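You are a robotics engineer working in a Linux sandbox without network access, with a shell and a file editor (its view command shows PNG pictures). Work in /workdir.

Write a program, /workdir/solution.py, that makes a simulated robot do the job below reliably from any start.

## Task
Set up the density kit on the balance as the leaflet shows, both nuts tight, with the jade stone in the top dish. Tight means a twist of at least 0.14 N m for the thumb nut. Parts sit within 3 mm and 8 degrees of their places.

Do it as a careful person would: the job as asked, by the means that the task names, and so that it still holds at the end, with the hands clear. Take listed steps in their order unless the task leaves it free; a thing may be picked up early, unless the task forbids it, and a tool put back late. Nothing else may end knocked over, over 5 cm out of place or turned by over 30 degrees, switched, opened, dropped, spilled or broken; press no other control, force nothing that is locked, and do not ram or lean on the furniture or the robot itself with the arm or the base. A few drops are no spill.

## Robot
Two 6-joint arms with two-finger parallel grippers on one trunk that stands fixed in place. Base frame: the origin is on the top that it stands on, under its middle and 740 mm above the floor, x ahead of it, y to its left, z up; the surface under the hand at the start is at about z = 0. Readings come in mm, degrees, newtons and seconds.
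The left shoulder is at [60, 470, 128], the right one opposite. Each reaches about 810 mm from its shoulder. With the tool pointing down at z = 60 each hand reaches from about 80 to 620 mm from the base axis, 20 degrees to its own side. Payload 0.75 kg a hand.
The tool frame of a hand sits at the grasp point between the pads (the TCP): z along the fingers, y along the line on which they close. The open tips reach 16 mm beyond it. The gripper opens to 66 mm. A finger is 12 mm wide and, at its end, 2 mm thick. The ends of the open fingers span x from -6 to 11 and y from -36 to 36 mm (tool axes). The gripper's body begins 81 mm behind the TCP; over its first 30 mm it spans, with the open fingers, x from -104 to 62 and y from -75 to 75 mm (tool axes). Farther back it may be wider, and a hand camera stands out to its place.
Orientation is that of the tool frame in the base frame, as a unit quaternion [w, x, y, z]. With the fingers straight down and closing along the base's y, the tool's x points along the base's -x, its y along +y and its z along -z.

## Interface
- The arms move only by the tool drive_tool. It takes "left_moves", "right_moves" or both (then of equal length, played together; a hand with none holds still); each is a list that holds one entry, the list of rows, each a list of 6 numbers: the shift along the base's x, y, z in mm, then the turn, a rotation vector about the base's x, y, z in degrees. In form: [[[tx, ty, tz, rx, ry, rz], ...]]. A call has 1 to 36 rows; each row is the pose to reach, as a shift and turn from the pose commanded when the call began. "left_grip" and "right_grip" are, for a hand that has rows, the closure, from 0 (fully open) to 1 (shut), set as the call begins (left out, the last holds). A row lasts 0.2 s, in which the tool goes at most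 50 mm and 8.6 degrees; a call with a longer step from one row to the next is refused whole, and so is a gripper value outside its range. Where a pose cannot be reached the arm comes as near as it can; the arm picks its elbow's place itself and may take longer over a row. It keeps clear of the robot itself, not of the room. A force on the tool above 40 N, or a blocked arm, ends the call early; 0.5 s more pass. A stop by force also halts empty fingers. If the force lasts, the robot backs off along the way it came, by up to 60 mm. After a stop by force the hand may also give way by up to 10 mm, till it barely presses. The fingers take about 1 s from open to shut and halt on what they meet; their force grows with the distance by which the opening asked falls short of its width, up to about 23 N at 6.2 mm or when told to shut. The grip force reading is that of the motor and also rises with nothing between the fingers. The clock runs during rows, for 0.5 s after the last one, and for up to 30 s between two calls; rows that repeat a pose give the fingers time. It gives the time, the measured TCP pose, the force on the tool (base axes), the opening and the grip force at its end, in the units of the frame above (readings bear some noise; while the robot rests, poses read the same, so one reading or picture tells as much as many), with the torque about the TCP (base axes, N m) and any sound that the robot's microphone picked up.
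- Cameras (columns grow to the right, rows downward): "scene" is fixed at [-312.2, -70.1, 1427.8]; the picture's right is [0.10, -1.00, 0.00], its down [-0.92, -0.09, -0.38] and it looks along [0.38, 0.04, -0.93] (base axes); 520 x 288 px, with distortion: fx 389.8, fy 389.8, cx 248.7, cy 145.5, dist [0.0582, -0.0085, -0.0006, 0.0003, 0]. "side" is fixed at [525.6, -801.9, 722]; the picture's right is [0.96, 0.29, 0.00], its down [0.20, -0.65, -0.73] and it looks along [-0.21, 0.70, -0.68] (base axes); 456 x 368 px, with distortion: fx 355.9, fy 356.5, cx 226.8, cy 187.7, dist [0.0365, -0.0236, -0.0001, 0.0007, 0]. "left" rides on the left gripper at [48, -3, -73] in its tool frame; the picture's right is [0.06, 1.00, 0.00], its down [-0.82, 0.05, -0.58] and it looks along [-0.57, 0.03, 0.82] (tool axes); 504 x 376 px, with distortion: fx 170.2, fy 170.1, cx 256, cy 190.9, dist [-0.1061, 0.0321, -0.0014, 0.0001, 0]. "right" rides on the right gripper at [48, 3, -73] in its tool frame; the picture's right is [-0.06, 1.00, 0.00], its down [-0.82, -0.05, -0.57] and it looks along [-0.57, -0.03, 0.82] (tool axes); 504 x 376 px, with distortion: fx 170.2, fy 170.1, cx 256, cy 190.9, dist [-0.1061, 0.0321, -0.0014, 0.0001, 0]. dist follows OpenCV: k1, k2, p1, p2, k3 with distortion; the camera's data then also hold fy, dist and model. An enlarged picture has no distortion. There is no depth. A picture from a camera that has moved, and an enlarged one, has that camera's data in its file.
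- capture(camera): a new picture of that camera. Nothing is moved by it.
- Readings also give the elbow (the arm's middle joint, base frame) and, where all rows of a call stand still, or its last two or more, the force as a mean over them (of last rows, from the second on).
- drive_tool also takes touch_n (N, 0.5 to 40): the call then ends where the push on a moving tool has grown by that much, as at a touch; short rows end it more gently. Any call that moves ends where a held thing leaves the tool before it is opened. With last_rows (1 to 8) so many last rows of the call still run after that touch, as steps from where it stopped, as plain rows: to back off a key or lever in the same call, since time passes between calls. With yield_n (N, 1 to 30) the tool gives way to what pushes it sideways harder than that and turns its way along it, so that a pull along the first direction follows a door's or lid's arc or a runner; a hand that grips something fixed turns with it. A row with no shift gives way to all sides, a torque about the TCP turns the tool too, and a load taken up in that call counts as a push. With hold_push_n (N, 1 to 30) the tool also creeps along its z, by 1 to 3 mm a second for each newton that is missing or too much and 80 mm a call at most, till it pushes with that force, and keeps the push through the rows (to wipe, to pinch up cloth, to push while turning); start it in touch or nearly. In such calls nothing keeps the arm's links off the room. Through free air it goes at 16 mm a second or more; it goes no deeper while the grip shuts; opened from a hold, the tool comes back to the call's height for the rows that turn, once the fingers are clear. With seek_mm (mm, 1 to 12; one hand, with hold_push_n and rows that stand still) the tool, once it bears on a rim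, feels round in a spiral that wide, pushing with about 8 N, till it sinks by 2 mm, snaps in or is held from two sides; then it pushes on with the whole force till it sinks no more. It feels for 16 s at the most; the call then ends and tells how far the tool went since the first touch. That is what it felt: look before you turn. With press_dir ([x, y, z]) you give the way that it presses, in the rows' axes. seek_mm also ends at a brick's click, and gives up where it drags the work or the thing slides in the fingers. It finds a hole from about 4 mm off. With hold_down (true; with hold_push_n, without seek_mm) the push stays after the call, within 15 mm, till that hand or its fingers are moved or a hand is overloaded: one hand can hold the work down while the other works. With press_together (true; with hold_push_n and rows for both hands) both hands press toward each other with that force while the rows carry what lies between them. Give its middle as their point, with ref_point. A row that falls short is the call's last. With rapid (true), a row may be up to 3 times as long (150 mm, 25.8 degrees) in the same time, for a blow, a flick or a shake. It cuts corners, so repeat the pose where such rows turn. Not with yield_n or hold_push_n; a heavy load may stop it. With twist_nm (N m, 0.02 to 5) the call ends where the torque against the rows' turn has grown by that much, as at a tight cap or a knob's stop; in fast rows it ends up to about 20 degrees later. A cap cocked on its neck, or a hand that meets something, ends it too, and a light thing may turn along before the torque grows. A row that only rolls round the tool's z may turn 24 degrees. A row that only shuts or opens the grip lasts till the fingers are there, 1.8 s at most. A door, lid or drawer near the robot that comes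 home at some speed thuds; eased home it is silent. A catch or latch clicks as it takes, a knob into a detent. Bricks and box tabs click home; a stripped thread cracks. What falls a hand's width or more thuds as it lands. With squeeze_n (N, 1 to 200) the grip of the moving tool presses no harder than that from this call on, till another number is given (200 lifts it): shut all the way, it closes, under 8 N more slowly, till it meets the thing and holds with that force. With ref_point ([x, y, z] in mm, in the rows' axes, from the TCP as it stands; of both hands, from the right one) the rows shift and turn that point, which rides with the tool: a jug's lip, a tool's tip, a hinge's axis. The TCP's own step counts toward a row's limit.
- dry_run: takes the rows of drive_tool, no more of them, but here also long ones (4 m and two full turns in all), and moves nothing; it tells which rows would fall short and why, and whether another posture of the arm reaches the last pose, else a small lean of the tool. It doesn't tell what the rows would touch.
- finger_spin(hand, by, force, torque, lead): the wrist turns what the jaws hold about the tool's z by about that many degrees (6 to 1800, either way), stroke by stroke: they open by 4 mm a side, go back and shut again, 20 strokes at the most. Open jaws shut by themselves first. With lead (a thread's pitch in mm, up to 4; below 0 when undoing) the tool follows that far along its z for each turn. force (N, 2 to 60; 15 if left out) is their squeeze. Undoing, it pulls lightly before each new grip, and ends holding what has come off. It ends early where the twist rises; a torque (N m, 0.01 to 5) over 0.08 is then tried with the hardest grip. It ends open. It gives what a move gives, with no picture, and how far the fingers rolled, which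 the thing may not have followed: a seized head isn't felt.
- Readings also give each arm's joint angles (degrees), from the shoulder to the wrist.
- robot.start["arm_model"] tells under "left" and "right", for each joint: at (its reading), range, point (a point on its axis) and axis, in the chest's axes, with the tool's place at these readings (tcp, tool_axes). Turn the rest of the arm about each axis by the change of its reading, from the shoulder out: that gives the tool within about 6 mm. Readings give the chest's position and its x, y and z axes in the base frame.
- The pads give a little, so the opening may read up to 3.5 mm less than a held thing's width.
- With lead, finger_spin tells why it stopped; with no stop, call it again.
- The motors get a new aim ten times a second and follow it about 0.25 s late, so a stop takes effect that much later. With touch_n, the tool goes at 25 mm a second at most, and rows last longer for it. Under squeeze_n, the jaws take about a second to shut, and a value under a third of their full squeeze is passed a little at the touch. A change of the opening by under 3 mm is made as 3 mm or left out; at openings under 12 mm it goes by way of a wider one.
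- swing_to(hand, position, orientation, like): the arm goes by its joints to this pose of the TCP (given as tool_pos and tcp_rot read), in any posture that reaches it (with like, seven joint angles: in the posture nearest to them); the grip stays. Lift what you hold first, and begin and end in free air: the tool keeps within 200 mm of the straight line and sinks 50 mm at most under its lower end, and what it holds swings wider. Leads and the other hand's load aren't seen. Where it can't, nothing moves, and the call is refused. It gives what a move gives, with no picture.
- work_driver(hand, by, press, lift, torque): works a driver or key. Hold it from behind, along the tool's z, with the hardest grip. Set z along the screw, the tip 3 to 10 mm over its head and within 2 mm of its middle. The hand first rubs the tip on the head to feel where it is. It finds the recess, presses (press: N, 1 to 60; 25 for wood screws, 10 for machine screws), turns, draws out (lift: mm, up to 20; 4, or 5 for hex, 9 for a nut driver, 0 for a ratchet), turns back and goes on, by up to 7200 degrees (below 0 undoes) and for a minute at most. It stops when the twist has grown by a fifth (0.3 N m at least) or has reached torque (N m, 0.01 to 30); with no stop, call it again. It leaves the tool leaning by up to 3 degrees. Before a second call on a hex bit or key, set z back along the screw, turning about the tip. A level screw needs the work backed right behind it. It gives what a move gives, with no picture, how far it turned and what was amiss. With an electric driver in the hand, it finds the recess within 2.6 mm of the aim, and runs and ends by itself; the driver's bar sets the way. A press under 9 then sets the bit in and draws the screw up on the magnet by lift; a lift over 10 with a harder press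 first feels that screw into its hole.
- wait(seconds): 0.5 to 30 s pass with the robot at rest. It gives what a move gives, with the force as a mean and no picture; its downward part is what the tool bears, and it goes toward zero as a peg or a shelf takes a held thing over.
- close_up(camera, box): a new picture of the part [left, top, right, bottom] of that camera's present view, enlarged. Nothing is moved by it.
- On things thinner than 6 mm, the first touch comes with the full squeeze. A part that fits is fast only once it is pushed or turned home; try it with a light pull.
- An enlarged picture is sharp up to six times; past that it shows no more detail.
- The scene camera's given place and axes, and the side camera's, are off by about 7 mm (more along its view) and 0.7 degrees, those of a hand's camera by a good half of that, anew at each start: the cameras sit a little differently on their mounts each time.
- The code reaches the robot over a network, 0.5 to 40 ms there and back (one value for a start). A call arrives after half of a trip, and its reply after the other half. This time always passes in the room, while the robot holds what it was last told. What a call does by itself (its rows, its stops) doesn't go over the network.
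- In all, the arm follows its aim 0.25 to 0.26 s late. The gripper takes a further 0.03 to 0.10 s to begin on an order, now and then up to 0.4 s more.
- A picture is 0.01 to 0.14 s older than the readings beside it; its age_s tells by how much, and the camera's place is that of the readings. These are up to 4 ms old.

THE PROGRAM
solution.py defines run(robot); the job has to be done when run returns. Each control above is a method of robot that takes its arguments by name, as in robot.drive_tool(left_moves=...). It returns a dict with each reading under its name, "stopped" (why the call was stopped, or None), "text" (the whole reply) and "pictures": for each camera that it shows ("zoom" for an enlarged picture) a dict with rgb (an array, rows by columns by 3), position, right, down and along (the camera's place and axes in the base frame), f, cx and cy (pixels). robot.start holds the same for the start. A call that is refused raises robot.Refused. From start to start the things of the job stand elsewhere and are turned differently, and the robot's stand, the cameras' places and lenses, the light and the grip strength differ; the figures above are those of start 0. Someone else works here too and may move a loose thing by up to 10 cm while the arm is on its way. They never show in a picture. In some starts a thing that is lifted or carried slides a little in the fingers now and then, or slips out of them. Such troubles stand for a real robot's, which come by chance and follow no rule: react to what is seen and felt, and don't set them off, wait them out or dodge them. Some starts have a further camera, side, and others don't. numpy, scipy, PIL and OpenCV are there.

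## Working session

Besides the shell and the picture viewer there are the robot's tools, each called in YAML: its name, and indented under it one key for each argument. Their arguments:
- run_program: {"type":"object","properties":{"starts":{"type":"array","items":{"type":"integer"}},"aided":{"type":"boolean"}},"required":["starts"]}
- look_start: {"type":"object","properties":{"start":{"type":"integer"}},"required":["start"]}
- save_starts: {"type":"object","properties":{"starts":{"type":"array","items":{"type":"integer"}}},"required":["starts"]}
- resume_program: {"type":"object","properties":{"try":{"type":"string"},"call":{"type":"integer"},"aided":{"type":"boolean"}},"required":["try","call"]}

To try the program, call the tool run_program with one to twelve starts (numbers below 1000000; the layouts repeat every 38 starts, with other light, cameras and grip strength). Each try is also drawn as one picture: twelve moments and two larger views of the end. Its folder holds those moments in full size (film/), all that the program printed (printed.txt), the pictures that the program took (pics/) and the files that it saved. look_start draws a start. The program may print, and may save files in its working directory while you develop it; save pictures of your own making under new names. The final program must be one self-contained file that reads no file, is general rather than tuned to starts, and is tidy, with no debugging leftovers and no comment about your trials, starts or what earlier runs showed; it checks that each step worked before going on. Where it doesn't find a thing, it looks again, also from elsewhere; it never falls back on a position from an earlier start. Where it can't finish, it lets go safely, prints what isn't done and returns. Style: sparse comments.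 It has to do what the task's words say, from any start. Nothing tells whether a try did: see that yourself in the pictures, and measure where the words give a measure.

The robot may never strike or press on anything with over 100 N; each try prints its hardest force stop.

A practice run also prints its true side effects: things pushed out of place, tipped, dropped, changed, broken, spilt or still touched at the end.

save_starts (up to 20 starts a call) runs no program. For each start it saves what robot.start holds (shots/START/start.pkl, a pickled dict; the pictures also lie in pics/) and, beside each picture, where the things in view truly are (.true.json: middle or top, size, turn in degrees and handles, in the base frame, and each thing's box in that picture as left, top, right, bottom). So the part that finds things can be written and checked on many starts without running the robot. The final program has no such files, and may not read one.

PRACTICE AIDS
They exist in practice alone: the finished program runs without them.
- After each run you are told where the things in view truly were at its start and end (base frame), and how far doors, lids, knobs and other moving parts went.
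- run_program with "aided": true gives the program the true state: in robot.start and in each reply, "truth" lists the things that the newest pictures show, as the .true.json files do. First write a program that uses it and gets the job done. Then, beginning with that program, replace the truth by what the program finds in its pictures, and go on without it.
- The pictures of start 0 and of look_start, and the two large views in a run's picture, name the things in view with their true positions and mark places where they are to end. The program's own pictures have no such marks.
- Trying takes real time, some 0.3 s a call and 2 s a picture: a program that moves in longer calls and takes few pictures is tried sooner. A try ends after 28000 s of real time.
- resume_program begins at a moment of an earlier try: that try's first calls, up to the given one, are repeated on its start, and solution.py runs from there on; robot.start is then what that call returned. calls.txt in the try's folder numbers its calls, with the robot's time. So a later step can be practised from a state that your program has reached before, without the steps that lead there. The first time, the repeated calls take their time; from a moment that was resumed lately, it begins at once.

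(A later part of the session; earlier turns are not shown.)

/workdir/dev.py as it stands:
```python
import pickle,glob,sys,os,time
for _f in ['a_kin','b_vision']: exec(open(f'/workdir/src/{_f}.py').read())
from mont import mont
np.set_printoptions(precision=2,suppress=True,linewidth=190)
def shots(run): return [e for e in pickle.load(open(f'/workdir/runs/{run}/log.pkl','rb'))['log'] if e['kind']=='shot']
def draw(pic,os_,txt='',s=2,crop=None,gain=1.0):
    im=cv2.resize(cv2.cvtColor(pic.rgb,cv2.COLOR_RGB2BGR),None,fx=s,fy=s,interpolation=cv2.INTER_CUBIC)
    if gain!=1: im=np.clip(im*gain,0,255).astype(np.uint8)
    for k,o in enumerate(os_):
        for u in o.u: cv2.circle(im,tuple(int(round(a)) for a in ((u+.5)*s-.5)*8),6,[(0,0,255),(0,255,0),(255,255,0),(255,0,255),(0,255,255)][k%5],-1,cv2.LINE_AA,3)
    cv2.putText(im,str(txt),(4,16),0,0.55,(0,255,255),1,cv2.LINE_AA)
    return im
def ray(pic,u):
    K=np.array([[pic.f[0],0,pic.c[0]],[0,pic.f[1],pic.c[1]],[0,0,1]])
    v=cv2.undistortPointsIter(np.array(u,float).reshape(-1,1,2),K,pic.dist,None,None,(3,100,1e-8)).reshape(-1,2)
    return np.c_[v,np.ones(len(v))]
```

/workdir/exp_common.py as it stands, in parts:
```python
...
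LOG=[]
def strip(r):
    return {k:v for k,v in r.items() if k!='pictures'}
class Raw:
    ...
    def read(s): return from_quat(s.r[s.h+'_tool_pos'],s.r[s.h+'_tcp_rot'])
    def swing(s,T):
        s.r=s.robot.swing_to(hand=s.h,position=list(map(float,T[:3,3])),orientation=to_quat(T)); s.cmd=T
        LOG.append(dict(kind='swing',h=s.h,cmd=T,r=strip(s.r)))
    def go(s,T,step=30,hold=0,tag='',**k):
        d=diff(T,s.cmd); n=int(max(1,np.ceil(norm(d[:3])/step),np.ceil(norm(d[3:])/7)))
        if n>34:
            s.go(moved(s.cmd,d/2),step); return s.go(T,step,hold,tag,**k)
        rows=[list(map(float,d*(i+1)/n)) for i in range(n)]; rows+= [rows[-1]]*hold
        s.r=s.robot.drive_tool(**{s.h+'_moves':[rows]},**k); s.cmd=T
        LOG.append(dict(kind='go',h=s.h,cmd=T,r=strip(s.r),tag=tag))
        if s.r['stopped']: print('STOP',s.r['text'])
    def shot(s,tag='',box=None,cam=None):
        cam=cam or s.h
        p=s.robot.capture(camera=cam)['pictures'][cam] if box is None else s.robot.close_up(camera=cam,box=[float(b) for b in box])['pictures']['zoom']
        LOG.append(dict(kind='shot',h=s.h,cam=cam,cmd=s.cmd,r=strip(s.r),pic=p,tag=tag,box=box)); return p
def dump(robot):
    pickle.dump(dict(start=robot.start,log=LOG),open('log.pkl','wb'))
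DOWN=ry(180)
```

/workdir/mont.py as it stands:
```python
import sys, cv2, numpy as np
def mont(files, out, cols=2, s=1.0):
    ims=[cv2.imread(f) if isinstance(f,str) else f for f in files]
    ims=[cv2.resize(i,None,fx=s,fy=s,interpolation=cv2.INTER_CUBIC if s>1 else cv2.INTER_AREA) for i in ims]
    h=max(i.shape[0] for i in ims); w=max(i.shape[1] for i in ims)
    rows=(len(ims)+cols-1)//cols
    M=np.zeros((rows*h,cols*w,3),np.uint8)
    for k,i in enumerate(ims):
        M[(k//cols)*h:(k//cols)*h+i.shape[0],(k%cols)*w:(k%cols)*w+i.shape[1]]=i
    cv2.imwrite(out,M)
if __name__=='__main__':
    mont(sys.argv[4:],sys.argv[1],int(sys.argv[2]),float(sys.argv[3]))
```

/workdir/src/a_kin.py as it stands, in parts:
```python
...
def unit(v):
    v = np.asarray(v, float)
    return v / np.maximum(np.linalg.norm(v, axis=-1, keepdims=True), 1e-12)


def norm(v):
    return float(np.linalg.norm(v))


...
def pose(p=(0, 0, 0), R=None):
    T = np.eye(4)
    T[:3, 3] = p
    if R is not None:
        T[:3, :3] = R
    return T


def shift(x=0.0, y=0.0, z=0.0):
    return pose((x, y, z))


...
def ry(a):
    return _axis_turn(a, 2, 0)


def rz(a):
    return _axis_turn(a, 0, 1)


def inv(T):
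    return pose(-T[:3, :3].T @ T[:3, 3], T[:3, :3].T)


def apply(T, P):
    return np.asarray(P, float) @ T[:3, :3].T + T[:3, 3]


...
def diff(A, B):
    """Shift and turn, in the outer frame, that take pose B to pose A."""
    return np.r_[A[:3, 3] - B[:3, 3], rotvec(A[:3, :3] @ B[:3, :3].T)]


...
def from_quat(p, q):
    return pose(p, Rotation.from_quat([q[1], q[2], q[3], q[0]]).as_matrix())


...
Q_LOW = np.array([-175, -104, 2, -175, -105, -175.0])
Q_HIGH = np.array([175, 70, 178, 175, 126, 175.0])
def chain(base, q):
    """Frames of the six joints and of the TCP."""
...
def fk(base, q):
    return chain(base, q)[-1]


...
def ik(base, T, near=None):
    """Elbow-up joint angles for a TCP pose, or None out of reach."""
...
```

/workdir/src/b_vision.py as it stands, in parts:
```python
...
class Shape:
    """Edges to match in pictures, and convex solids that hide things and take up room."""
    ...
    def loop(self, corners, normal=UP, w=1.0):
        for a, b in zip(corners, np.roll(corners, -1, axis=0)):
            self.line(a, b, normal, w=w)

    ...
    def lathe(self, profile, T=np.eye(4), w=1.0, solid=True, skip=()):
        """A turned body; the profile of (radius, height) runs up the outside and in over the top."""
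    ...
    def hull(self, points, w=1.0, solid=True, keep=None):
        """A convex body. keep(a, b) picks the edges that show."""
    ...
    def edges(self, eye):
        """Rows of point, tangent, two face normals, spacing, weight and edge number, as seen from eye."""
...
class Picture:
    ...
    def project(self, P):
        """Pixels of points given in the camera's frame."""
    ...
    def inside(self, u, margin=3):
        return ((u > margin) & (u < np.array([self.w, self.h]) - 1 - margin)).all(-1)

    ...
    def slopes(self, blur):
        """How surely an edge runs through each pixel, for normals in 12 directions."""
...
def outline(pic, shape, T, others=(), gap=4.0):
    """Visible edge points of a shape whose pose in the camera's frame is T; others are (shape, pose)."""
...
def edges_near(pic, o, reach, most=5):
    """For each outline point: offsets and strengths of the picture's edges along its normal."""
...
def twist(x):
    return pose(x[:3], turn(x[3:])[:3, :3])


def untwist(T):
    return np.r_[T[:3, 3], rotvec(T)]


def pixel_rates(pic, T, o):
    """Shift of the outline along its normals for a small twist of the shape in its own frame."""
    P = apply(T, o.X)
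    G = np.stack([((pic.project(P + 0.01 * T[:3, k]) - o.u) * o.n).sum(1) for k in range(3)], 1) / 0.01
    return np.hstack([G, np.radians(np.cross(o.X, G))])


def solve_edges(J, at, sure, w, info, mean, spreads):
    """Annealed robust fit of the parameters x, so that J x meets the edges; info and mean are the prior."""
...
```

View /workdir/tmp/a.png

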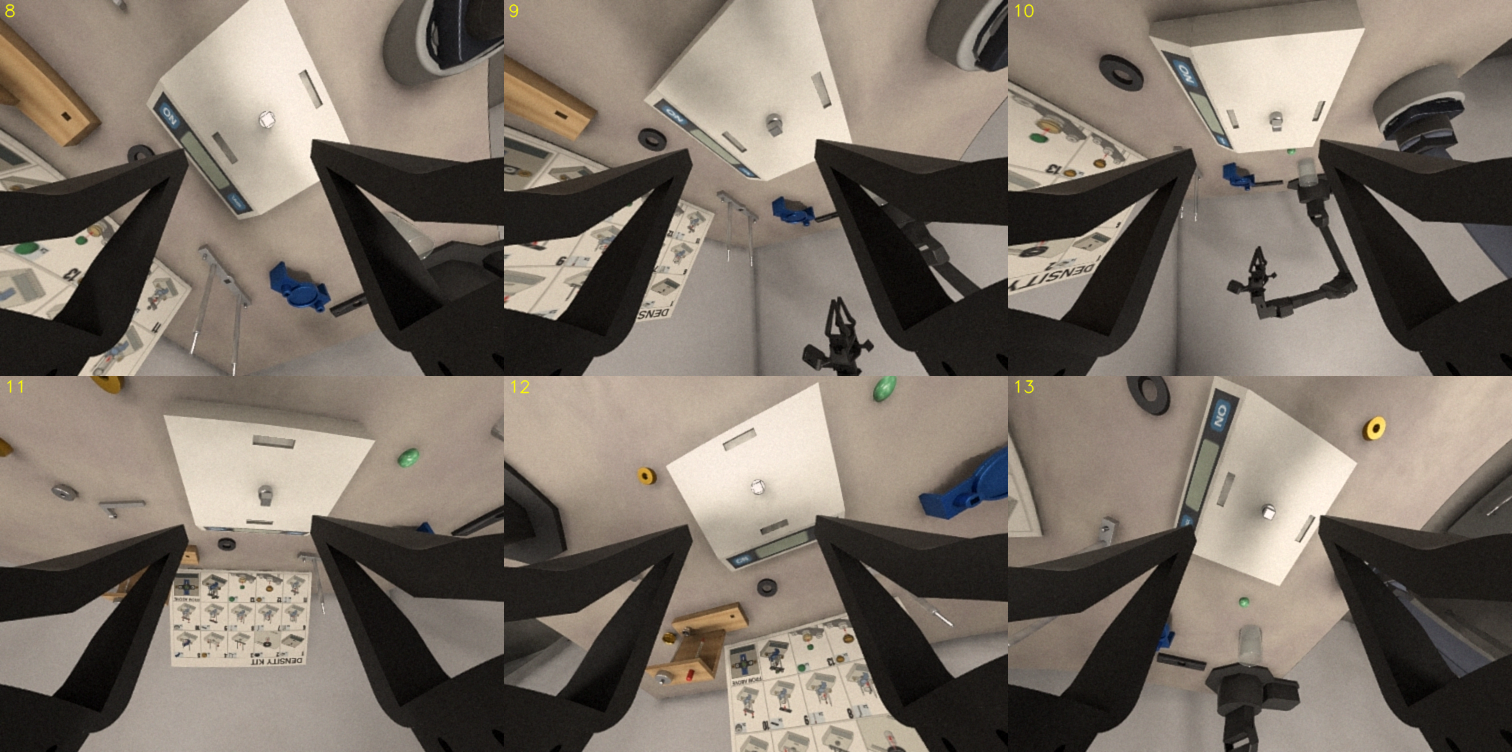

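```bash
cd /workdir; cat >> src/b_vision.py <<'EOF'


def group_outline(pic, group, T, others, gap=4.0):
    """The outline of several (shape, pose) that move as one, in the group's frame."""
    placed = [(s, T @ L) for s, L in group]
    parts = []
    for k, (s, L) in enumerate(group):
        o = outline(pic, s, T @ L, placed[:k] + placed[k + 1:] + list(others), gap)
        o.X, o.edge, o.part = apply(L, o.X), o.edge + 1000 * k, np.full(len(o.w), k)
        parts.append(vars(o))
    return SimpleNamespace(**{key: np.concatenate([p[key] for p in parts]) for key in parts[0]})


def candidates(pic, o, T, cov, keep=5, limit=12000):
    """Twists within the prior at which the outline lies best on edges."""
    if len(o.w) > 220:
        i = np.linspace(0, len(o.w) - 1, 220).astype(int)
        o = SimpleNamespace(**{k: v[i] for k, v in vars(o).items()})
    J, L = pixel_rates(pic, T, o), np.linalg.cholesky(cov + 1e-9 * np.eye(6))
    value, V = np.linalg.eigh(L.T @ J.T @ J @ L / len(J))
    px = np.sqrt(np.maximum(value, 1e-12))
    for blur in (0, 1, 2, 3, 5, 8):
        step = 1.0 + 0.9 * blur
        half = np.round(2.8 * px / step).astype(int)
        if np.prod(2.0 * half + 1) < 2.5 * limit:
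            break
    if not half.any():
        return [np.zeros(6)], blur
    half = np.minimum(half, 30)
    Z = np.stack(np.meshgrid(*[np.arange(-h, h + 1) * step / s for h, s in zip(half, px)]), -1).reshape(-1, 6)
    Z = Z[(Z ** 2).sum(1) < 11]
    x = Z @ (L @ V).T
    maps = pic.slopes(blur)
    way = np.round(np.degrees(np.arctan2(o.n[:, 1], o.n[:, 0])) / 15).astype(int) % 12
    score = np.empty(len(x))
    for a in range(0, len(x), 1500):
        R = T[:3, :3] @ Rotation.from_rotvec(x[a:a + 1500, 3:], degrees=True).as_matrix()
        P = o.X @ R.transpose(0, 2, 1) + apply(T, x[a:a + 1500, :3])[:, None]
        u = np.round(pic.project(P.astype(np.float32))).astype(int)
        got = maps[way, np.clip(u[..., 1], 0, pic.h - 1), np.clip(u[..., 0], 0, pic.w - 1)]
        score[a:a + 1500] = np.where(pic.inside(u, 1), got, 0.05) @ o.w / o.w.sum()
    score -= 0.003 * (Z ** 2).sum(1)
    out = []
    for _ in range(keep):
        b = int(score.argmax())
        if out and score[b] < 0.55 * top:
            break
        top = score[b] if not out else top
        out.append(x[b])
        score[np.linalg.norm((Z - Z[b]) * px, axis=1) < 2.2 * step] = -9
    return out, blur


def refine(views, group, T0, info, x0, spread):
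    """Fit the group's pose to the edges in views, each a (picture, camera's pose, hiding shapes)."""
    T = T0 @ twist(x0)
    for spreads in ([spread, spread, 0.7 * spread], [0.6 * spread + 0.3, 1.1, 0.9], [0.9, 0.7, 0.6, 0.6]):
        rows = []
        for pic, C, others in views:
            o = group_outline(pic, group, inv(C) @ T, [(s, inv(C) @ S) for s, S in others])
            if len(o.w) > 2:
                crowd = np.bincount(o.edge)[o.edge]
                rows.append((pixel_rates(pic, inv(C) @ T, o), *edges_near(pic, o, np.ceil(2.2 * spreads[0] + 1)),
                             o.w, 1 / (1 + crowd / 12)))
        if sum(len(r[0]) for r in rows) < 6:
            return None
        J, at, sure, w, share = (np.concatenate(c) for c in zip(*rows))
        x, H, total, target = solve_edges(J, at, sure, w * share, info, untwist(inv(T) @ T0), spreads)
        T = T @ twist(x)
    met = (sure * np.exp(-0.5 * ((at - (J @ x)[:, None]) / 0.75) ** 2)).max(1)
    off = untwist(inv(T0) @ T)
    return SimpleNamespace(T=T, H=H, score=float(met @ (w * share) / (w @ share)), count=len(w),
                           odd=float(off @ info @ off))


def fit(views, group, T0, cov, keep=4):
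    """Search the first view for the group near the pose T0, then refine in all."""
    pic, C, others = views[0]
    o = group_outline(pic, group, inv(C) @ T0, [(s, inv(C) @ S) for s, S in others])
    if len(o.w) < 8:
        return None
    starts, blur = candidates(pic, o, inv(C) @ T0, cov, keep)
    info = np.linalg.inv(cov + 1e-6 * np.eye(6))
    fits = [f for f in (refine(views, group, T0, info, x, 1.5 + 0.9 * blur) for x in starts) if f]
    return max(fits, key=lambda f: f.score - 0.004 * f.odd, default=None)


def adjoint(T):
    """Turns a twist in the frame T into the same motion in the outer frame."""
    R, (x, y, z) = T[:3, :3], np.radians(T[:3, 3])
    return np.block([[R, np.array([[0, -z, y], [z, 0, -x], [-y, x, 0]]) @ R], [np.zeros((3, 3)), R]])


def spread(*s):
    return np.diag(np.square(np.asarray(s, float)))
EOF
cat >> dev.py <<'EOF'
MOUNT={'left':None}
def finger_shape(s=1):
    # rough finger, inner face at y=0, outward is +y*s
    F=Shape()
    F.hull([(x,s*y,z) for x,y,z in [(-7,-1,17),(7,-1,17),(-7,4,17),(7,4,17),(-16,-1,-75),(16,-1,-75),(-16,45,-50),(24,45,-50),(-16,45,-85),(24,45,-85)]],w=0)
    return F
FS={1:finger_shape(1),-1:finger_shape(-1)}
def toolpose(e): return from_quat(e['r'][e['h']+'_tool_pos'],e['r'][e['h']+'_tcp_rot'])
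def fingers_cam(e,pic):
    Tc=inv(pic.given)@toolpose(e); w=e['r'][e['h']+'_grip_width']
    return [(FS[s],Tc@shift(y=s*w/2)) for s in(1,-1)]
def arm_cov(e,Tobj,sp=6,sr=3):
    A=adjoint(inv(Tobj)@toolpose(e)); return A@spread(sp,sp,sp,sr,sr,sr)@A.T
class Rec(Shape):
    counts=None;log=None
    def count(s,l):
        if Rec.counts is not None: return Rec.counts.pop(0)
        n=Shape.count(s,l); Rec.log.append(n); return n
def build(fn,P,counts=None):
    Rec.counts=None if counts is None else list(counts); Rec.log=[]
    s=fn(SimpleNamespace(**P),Rec); return s,Rec.log
def fit_dims(fn,P,free,V,iters=(3,2,1.3,1,.8,.7),sig=2.0,verbose=True):
    """V: list of dict(views=[(pic,others)],T=pose in cam,cov)"""
    P=dict(P); P0=dict(P)
    for s in iters:
        sh,cn=build(fn,P); alt=[build(fn,{**P,k:P[k]+0.02},cn)[0] for k in free]
        n=len(free); N=n+6*len(V); rows=[]; info=np.zeros((N,N)); mean=np.zeros(N)
        info[:n,:n]=np.eye(n)/sig**2; mean[:n]=[P0[k]-P[k] for k in free]
        for i,v in enumerate(V):
            T=v['T']; v.setdefault('T0',T); sl=slice(n+6*i,n+6*i+6)
            info[sl,sl]=np.linalg.inv(v['cov']); mean[sl]=untwist(inv(T)@v['T0'])
            for pic,oth in v['views']:
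                o=outline(pic,sh,T,oth,3)
                if len(o.w)<3: continue
                J=np.zeros((len(o.w),N)); J[:,sl]=pixel_rates(pic,T,o); eye=inv(T)[:3,3]
                for k,a in enumerate(alt): J[:,k]=((pic.project(apply(T,a.edges(eye)[o.index,:3]))-o.u)*o.n).sum(1)/0.02
                rows.append((J,*edges_near(pic,o,np.ceil(2.2*s+1)),o.w/(1+np.bincount(o.edge)[o.edge]/25)))
        J,at,sure,w=(np.concatenate(c) for c in zip(*rows))
        x,H,tot,tg=solve_edges(J,at,sure,w,info,mean,[s,s,.8*s,.8*s])
        for k,key in enumerate(free): P[key]+=x[k]
        for i,v in enumerate(V): v['T']=v['T']@twist(x[n+6*i:n+6*i+6])
    sd=np.sqrt(np.diag(np.linalg.inv(H+info)))
    ww=tot/(tot+.25)
    if verbose: print(' '.join(f'{k}={P[k]:.2f}({sd[i]:.2f})' for i,k in enumerate(free)),'rms %.2f match %.2f'%(np.sqrt((ww*(tg-J@x)**2).sum()/ww.sum()),ww.mean()))
    return P
def show(fn,P,V,out='tmp/a.png',cols=3,s=1.2,which=-1,gain=1.2):
    sh=build(fn,P)[0]
    mont([draw(v['views'][which][0],[outline(v['views'][which][0],sh,v['T'],v['views'][which][1],5)],v.get('tag',''),s,gain=gain) for v in V],out,cols,1)
def start_views(S,ids,fn,P,Tw,zoom=True,sp=6,sr=3,extra=()):
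    sh=build(fn,P)[0]; V=[]
    for i in ids:
        e=S[i]; pic=Picture(e['pic']); oth=fingers_cam(e,pic); T0=inv(pic.given)@Tw; cov=arm_cov(e,Tw,sp,sr)
        views=[(pic,oth)]
        if zoom and i+1<len(S) and S[i+1]['box'] is not None: views.append((Picture(S[i+1]['pic']),oth))
        f=fit([(pic,np.eye(4),oth)],[(sh,np.eye(4))]+list(extra),T0,cov,8)
        print(i,'%.2f'%f.score,end='; ')
        V.append(dict(views=views,T=f.T,cov=cov,tag=i,e=e))
    print(); return V
EOF
cat > m_bal.py <<'EOF'
exec(open('dev.py').read())
def bal(p,Shape):
    S=Shape()
    prof=[(p.back,0),(p.back,p.top),(p.knee,p.top),(p.back-184,p.low),(p.back-184,0)]
    S.hull([(x,y,z) for x in(-100,100) for y,z in prof])
    for y in(-p.sy,p.sy): S.loop([(-p.sl,y-p.sw,p.top),(p.sl,y-p.sw,p.top),(p.sl,y+p.sw,p.top),(-p.sl,y+p.sw,p.top)])
    S.lathe([(p.r,p.top),(p.r,p.sh-p.c),(p.r-p.c,p.sh),(0,p.sh)])
    S.hull([(a*r,b*r,z) for r,z in((p.sq,p.sh),(p.sq,p.pt-p.c2),(p.sq-p.c3,p.pt)) for a in(-1,1) for b in(-1,1)])
    a,b=np.array([p.knee,p.top]),np.array([p.back-184,p.low]); d=unit(b-a); n=(0,d[1],-d[0])
    S.loop([(x,*(a+d*t)) for x,t in((-p.dw,p.d0),(p.dw,p.d0),(p.dw,p.d1),(-p.dw,p.d1))],n)
    return S
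PB=dict(back=76,top=38,knee=-76,low=20,sy=59,sl=21,sw=5,r=9,sh=52,c=1,sq=6,pt=64,c2=1.5,c3=1.2,dw=90,d0=4,d1=32)
if __name__=='__main__':
    S=shots('006_start1'); Tw=pose([237,-29,0])@rz(89)@shift(y=16)
    V=start_views(S,[8,9,10,11,12,13],bal,PB,Tw)
    PB=fit_dims(bal,PB,[k for k in PB if k not in('c','c2','c3')],V,iters=(5,4,3,2,1.3,1,.8,.7),sig=4)
    show(bal,PB,V)
EOF
time python3 m_bal.py
```

```text
8 0.54; 9 0.59; 10 0.55; 11 0.53; 12 0.57; 13 0.58; 
back=72.06(0.14) top=37.30(0.37) knee=-76.63(0.20) low=16.58(0.50) sy=62.63(0.12) sl=21.00(4.00) sw=0.01(0.09) r=8.82(0.13) sh=48.40(0.50) sq=5.90(0.11) pt=59.52(0.50) dw=89.85(0.23) d0=0.40(0.33) d1=35.14(0.46) rms 0.29 match 0.71
real	0m2.721s
user	0m3.395s
sys	0m0.306s
```

View /workdir/tmp/a.png

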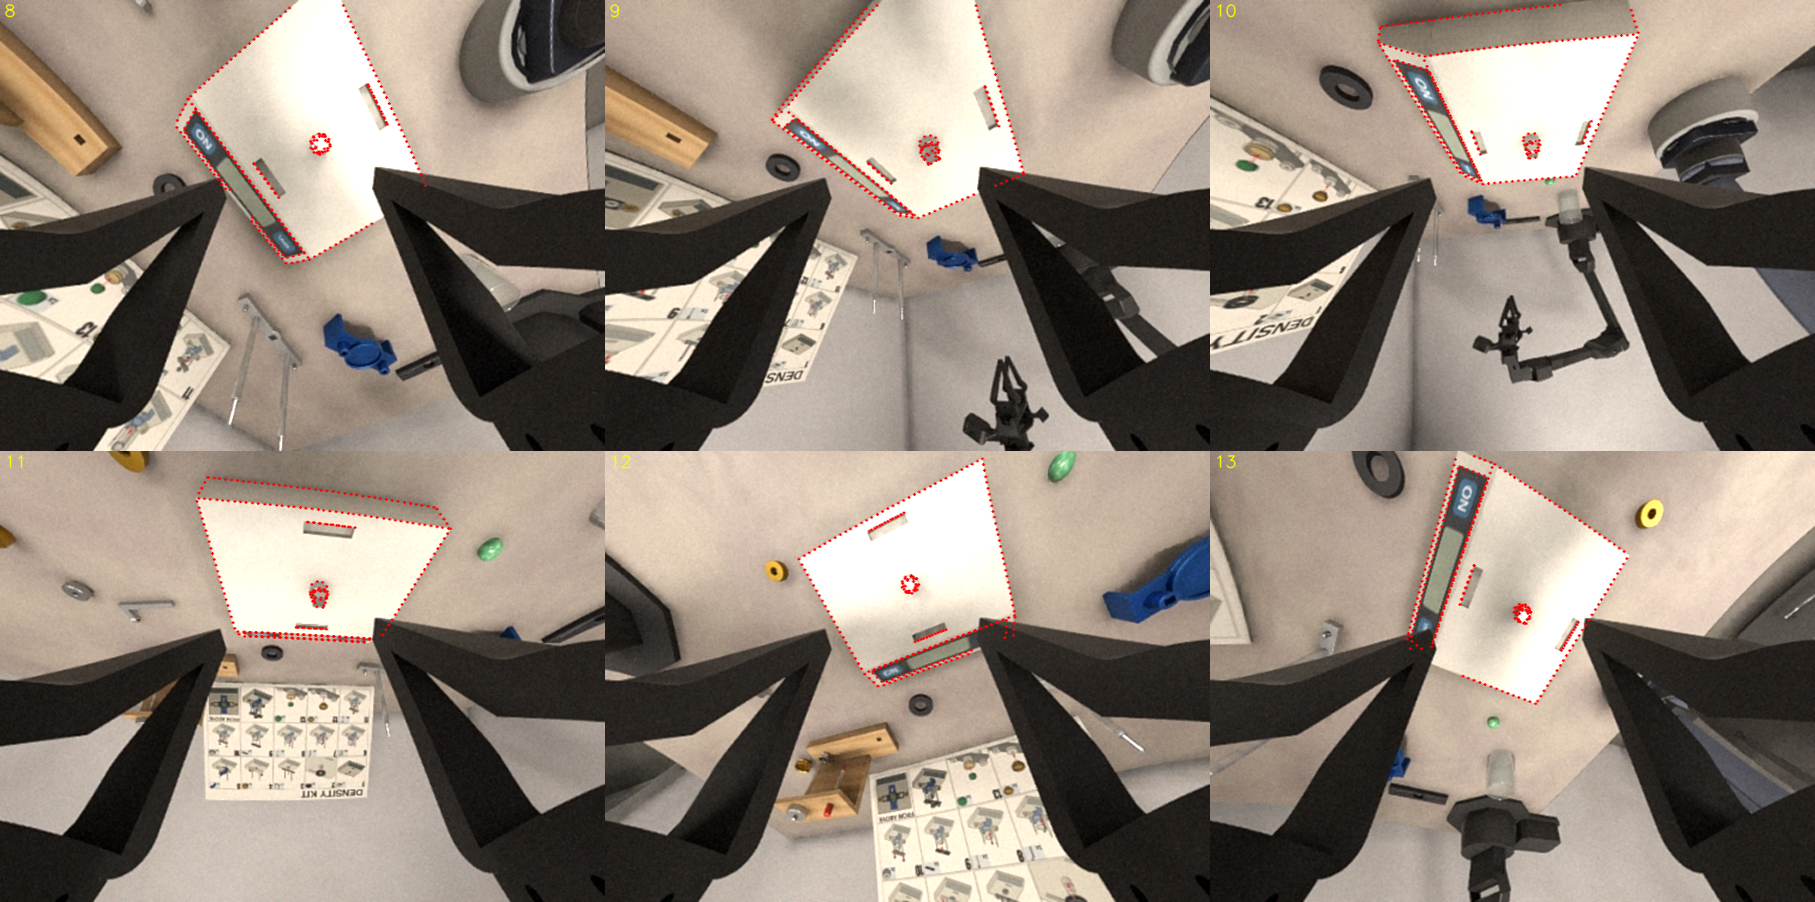

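```bash
cd /workdir; cat > m_bal.py <<'EOF'
exec(open('dev.py').read())
def bal(p,Shape):
    S=Shape()
    prof=[(p.back,p.foot),(p.back,p.top),(p.knee,p.top),(p.back-184,p.low),(p.back-184,p.foot)]
    S.hull([(x,y,z) for x in(-100,100) for y,z in prof])
    for y in(-p.sy,p.sy): S.loop([(-p.sl,y-p.sw,p.top),(p.sl,y-p.sw,p.top),(p.sl,y+p.sw,p.top),(-p.sl,y+p.sw,p.top)])
    S.lathe([(p.r,p.top),(p.r,p.sh-p.c),(p.r-p.c,p.sh),(0,p.sh)])
    S.hull([(a*r,b*r,z) for r,z in((p.sq,p.sh),(p.sq,p.pt-p.c2),(p.sq-p.c3,p.pt)) for a in(-1,1) for b in(-1,1)])
    a,b=np.array([p.knee,p.top]),np.array([p.back-184,p.low]); d=unit(b-a); n=(0,d[1],-d[0])
    S.loop([(x,*(a+d*t)) for x,t in((-p.dw,p.d0),(p.dw,p.d0),(p.dw,p.d1),(-p.dw,p.d1))],n)
    return S
PB=dict(back=72,top=42,knee=-76,low=21,sy=58,sl=21,sw=5,r=9,sh=53,c=1,sq=6,pt=64,c2=1.5,c3=1.2,dw=90,d0=3,d1=35,foot=4)
if __name__=='__main__':
    S=shots('006_start1'); Tw=pose([237,-29,0])@rz(89)@shift(y=20)
    V=start_views(S,[0,2,4,6,8,9,10,11,12,13],bal,PB,Tw)
    PB=fit_dims(bal,PB,[k for k in PB if k not in('pt',)],V,iters=(3,2,2,1.3,1,.8,.7),sig=2)
    show(bal,PB,V[:4]+V[6:8],s=1)
    for v in V:
        e=v['e']; pic=v['views'][0][0]; Ct=Tw@inv(v['T']); Tt=Ct@inv(pic.given)@toolpose(e)
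        print(v['tag'],'tool err world',diff(Tt,toolpose(e)),'tool frame',untwist(inv(toolpose(e))@Tt))
EOF
time python3 m_bal.py
```

```text
0 0.59; 2 0.57; 4 0.56; 6 0.42; 8 0.70; 9 0.71; 10 0.73; 11 0.66; 12 0.70; 13 0.67; 
back=72.18(0.08) top=41.44(0.07) knee=-74.27(0.08) low=19.51(0.14) sy=58.08(0.04) sl=20.53(0.05) sw=4.64(0.03) r=9.01(0.02) sh=53.09(0.03) c=1.00(0.02) sq=6.02(0.01) c2=1.22(0.03) c3=1.20(0.01) dw=90.01(0.12) d0=3.73(0.18) d1=38.52(0.25) foot=3.82(0.37) rms 0.36 match 0.65
0 tool err world [ 0.84  5.17 -5.04  0.81  2.08 -1.47] tool frame [-5.85  1.89  3.86 -2.47  0.36  0.96]
2 tool err world [ 8.04  4.7   1.62  0.32  1.94 -2.72] tool frame [-7.27 -4.6   3.91  0.31  0.71  3.27]
4 tool err world [-0.29  8.08 10.76  1.7   1.97 -1.94] tool frame [-13.39  -1.16  -0.83   0.43  -2.02   2.5 ]
6 tool err world [11.19 -4.42 -0.07 -0.    0.74 -2.67] tool frame [-7.84 -6.27  6.64  1.61  0.73  2.12]
8 tool err world [ 1.2   5.14 -4.45  0.63  2.18 -0.83] tool frame [-5.85  1.59  3.31 -2.32  0.56  0.36]
9 tool err world [ 2.98  6.6  -0.58  0.72  2.4  -1.91] tool frame [-6.34  0.71  3.48 -1.44  0.58  2.74]
10 tool err world [-2.99  9.06  7.21  1.75  2.21 -1.38] tool frame [-11.58   2.97   0.2   -0.83  -1.75   2.47]
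11 tool err world [11.34 -1.6  -1.69 -0.44  1.65 -2.04] tool frame [-8.61 -3.55  6.88  1.12  1.71  1.69]
12 tool err world [ 9.64 -5.98 -4.09  0.63  1.96 -0.89] tool frame [-11.39  -2.35   3.2   -0.01   2.07   0.86]
13 tool err world [-8.67  2.33 -4.27  0.26  2.72 -1.09] tool frame [-6.81  6.22  3.72 -2.34 -1.62  0.76]
real	0m4.215s
user	0m4.816s
sys	0m0.411s
```

View /workdir/tmp/a.png

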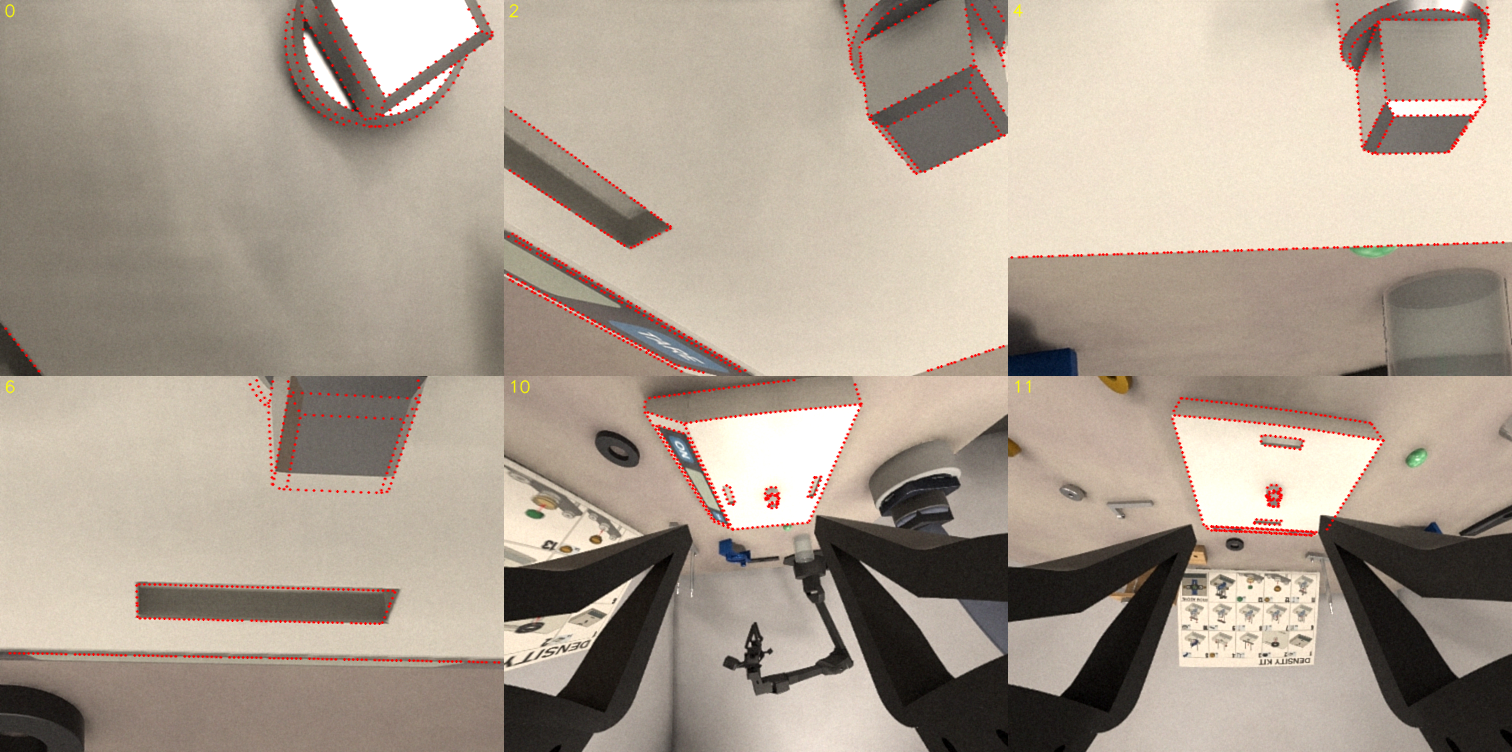

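```bash
cd /workdir; cat > exp3.py <<'EOF'
CAM=np.array([48,0,-73.])
def view_pose(X,d,tilt,az,roll,off=10):
    R=(rz(az)@ry(-tilt)@rz(roll)@DOWN)
    ray=R[:3,:3]@np.array([-np.sin(np.radians(off)),0,np.cos(np.radians(off))])
    return pose(np.array(X)-d*ray-R[:3,:3]@CAM,R[:3,:3])
def okq(a,T):
    q=ik(a.base,T)
    if q is None or (q<Q_LOW+5).any() or (q>Q_HIGH-5).any() or q[4]<15 or abs(q[3])>100 or q[2]<25: return None
    F=chain(a.base,q)
    if F[2][1,3]>510 or T[2,3]<185 or T[0,3]>470 or np.hypot(*T[:2,3])<170 or np.hypot(*F[4][:2,3])<170: return None
    return q
def run(robot):
    rng=np.random.default_rng(1)
    b=[t for t in robot.start['truth'] if t['name']=='density balance'][0]
    X=np.array(b['centre']); X[2]=42
    A={h:Raw(robot,h) for h in('left','right')}
    home={'left':pose([330,420,260])@DOWN,'right':pose([330,-420,260])@DOWN}
    for h in A: A[h].swing(home[h])
    def jmove(a,T):
        q0,q1=ik(a.base,a.cmd),ik(a.base,T)
        n=int(np.abs(q1-q0).max()/4.5)+1
        Ts=[fk(a.base,q0+(q1-q0)*(i+1)/n) for i in range(n)]
        for i in range(0,n,30):
            rows=[list(map(float,diff(t,a.cmd))) for t in Ts[i:i+30]]
            if max(np.abs(np.diff(np.array([[0]*6]+rows),axis=0)).max(0)/[28,28,28,5,5,5])>1: 
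                for t in Ts[i:i+30][2::3]+[Ts[i:i+30][-1]]: a.go(t)
                continue
            a.r=robot.drive_tool(**{a.h+'_moves':[rows]}); a.cmd=Ts[i:i+30][-1]
            LOG.append(dict(kind='go',h=a.h,cmd=a.cmd,r=strip(a.r),tag='far'))
    for h,N in(('right',22),('left',14)):
        a=A[h]; n=0; first=True
        while n<N:
            T=view_pose(X+rng.normal(size=3)*[45,45,0],rng.uniform(200,420),abs(rng.normal()*28),rng.uniform(-180,180),rng.uniform(-180,180))
            q=okq(a,T)
            if q is None or np.abs(q-ik(a.base,a.cmd)).max()>130: continue
            if min(fk(a.base,q*t+(1-t)*ik(a.base,a.cmd))[2,3] for t in np.linspace(0,1,9))<180: continue
            if any(okq(a,fk(a.base,q*t+(1-t)*ik(a.base,a.cmd))) is None for t in np.linspace(0.1,1,9)): continue
            n+=1; jmove(a,T); a.shot('far')
            if n%4==0:
                for k in range(4):
                    a.go(fk(a.base,q+rng.choice([-1,1],6)*[1,2,1.5,1.5,1.5,1.5]),tag='near'); a.shot('near')
            if n==3:
                for g in(0,.35,.65,.85):
                    a.go(a.cmd,hold=4,**{h+'_grip':g}); a.shot('finger'); a.shot('finger',[252-105,160-79,252+105,160+79])
                a.go(a.cmd,hold=4,**{h+'_grip':0})
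        jmove(a,home[h])
    dump(robot)
EOF
cat src/a_kin.py exp_common.py exp3.py > solution.py
```

```text
(no output)
```

run_program:
  starts: [9,14,17]
  aided: true

```text
start 9: the program ran to its end; ended at 221 s after 231 calls; force stops 0; side effects: none; picture: runs/007_start9/film.png
truly, at the start (base frame, mm): density balance middle [359.0, 54.0, 32.0], turned -88.0 degrees; dust collar middle [239.0, -104.0, 5.0], turned 82.0 degrees; weighing frame middle [425.0, 323.0, 76.0], turned -74.0 degrees; counterweight middle [257.0, -249.0, 6.0], turned -28.0 degrees; counterweight middle [297.0, -99.0, 6.0], turned 174.0 degrees; beaker bridge middle [298.0, 227.0, 28.0], turned -76.0 degrees; small beaker middle [107.0, 98.0, 35.0], turned 86.0 degrees; thermometer post middle [193.0, -38.0, 17.0], turned 112.0 degrees; thermometer middle [457.0, -173.0, 102.0], turned -98.0 degrees; cross bar middle [199.0, 369.0, 5.0], turned 57.0 degrees; basket hanger middle [449.0, -229.0, 86.0], turned -98.0 degrees; weighing dish middle [165.0, -305.0, 9.0], turned 73.0 degrees; jade stone middle [299.0, 331.0, 7.0], turned 45.0 degrees; thumb nut middle [173.0, 71.0, 7.0], turned 52.0 degrees; thumb nut middle [330.0, -282.0, 7.0], turned 65.0 degrees; parts holder middle [463.0, -179.0, 64.0], turned -98.0 degrees
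truly, at the end (base frame, mm): density balance middle [359.0, 54.0, 32.0], turned -88.0 degrees; dust collar middle [239.0, -104.0, 5.0], turned 82.0 degrees; weighing frame middle [425.0, 323.0, 76.0], turned -74.0 degrees; counterweight middle [257.0, -249.0, 6.0], turned -28.0 degrees; counterweight middle [297.0, -99.0, 6.0], turned 174.0 degrees; beaker bridge middle [298.0, 227.0, 28.0], turned -76.0 degrees; small beaker middle [107.0, 98.0, 35.0], turned 86.0 degrees; thermometer post middle [193.0, -38.0, 17.0], turned 112.0 degrees; thermometer middle [457.0, -173.0, 102.0], turned -98.0 degrees; cross bar middle [199.0, 369.0, 5.0], turned 57.0 degrees; basket hanger middle [449.0, -229.0, 86.0], turned -98.0 degrees; weighing dish middle [165.0, -305.0, 9.0], turned 73.0 degrees; jade stone middle [299.0, 331.0, 7.0], turned 45.0 degrees; thumb nut middle [173.0, 71.0, 7.0], turned 52.0 degrees; thumb nut middle [330.0, -282.0, 7.0], turned 65.0 degrees; parts holder middle [463.0, -179.0, 64.0], turned -98.0 degrees

start 14: the program ran to its end; ended at 214 s after 229 calls; force stops 0; side effects: none; picture: runs/007_start14/film.png
truly, at the start (base frame, mm): density balance middle [281.0, -54.0, 32.0], turned -93.0 degrees; dust collar middle [245.0, -292.0, 5.0], turned -75.0 degrees; weighing frame middle [348.0, 192.0, 76.0], turned -106.0 degrees; counterweight middle [195.0, 106.0, 6.0], turned -128.0 degrees; counterweight middle [423.0, -43.0, 6.0], turned -57.0 degrees; beaker bridge middle [441.0, 116.0, 28.0], turned -179.0 degrees; small beaker middle [100.0, 217.0, 35.0], turned -168.0 degrees; thermometer post middle [446.0, -148.0, 5.0], turned 178.0 degrees; thermometer middle [413.0, -283.0, 102.0], turned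 -91.0 degrees; cross bar middle [360.0, 434.0, 5.0], turned -62.0 degrees; basket hanger middle [412.0, -340.0, 86.0], turned -91.0 degrees; weighing dish middle [247.0, -207.0, 9.0], turned -157.0 degrees; jade stone middle [171.0, 251.0, 7.0], turned -8.0 degrees; thumb nut middle [363.0, -411.0, 7.0], turned -145.0 degrees; thumb nut middle [336.0, -242.0, 7.0], turned -16.0 degrees; parts holder middle [419.0, -288.0, 64.0], turned -91.0 degrees
truly, at the end (base frame, mm): density balance middle [281.0, -54.0, 32.0], turned -93.0 degrees; dust collar middle [245.0, -292.0, 5.0], turned -75.0 degrees; weighing frame middle [348.0, 192.0, 76.0], turned -106.0 degrees; counterweight middle [195.0, 106.0, 6.0], turned -128.0 degrees; counterweight middle [423.0, -43.0, 6.0], turned -57.0 degrees; beaker bridge middle [441.0, 116.0, 28.0], turned -179.0 degrees; small beaker middle [100.0, 217.0, 35.0], turned -168.0 degrees; thermometer post middle [446.0, -148.0, 5.0], turned 178.0 degrees; thermometer middle [413.0, -283.0, 102.0], turned -91.0 degrees; cross bar middle [360.0, 434.0, 5.0], turned -62.0 degrees; basket hanger middle [412.0, -340.0, 86.0], turned -91.0 degrees; weighing dish middle [247.0, -207.0, 9.0], turned -157.0 degrees; jade stone middle [171.0, 251.0, 7.0], turned -8.0 degrees; thumb nut middle [363.0, -411.0, 7.0], turned -145.0 degrees; thumb nut middle [336.0, -242.0, 7.0], turned -16.0 degrees; parts holder middle [419.0, -288.0, 64.0], turned -91.0 degrees

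start 17: the simulator could not run this start; take another
```

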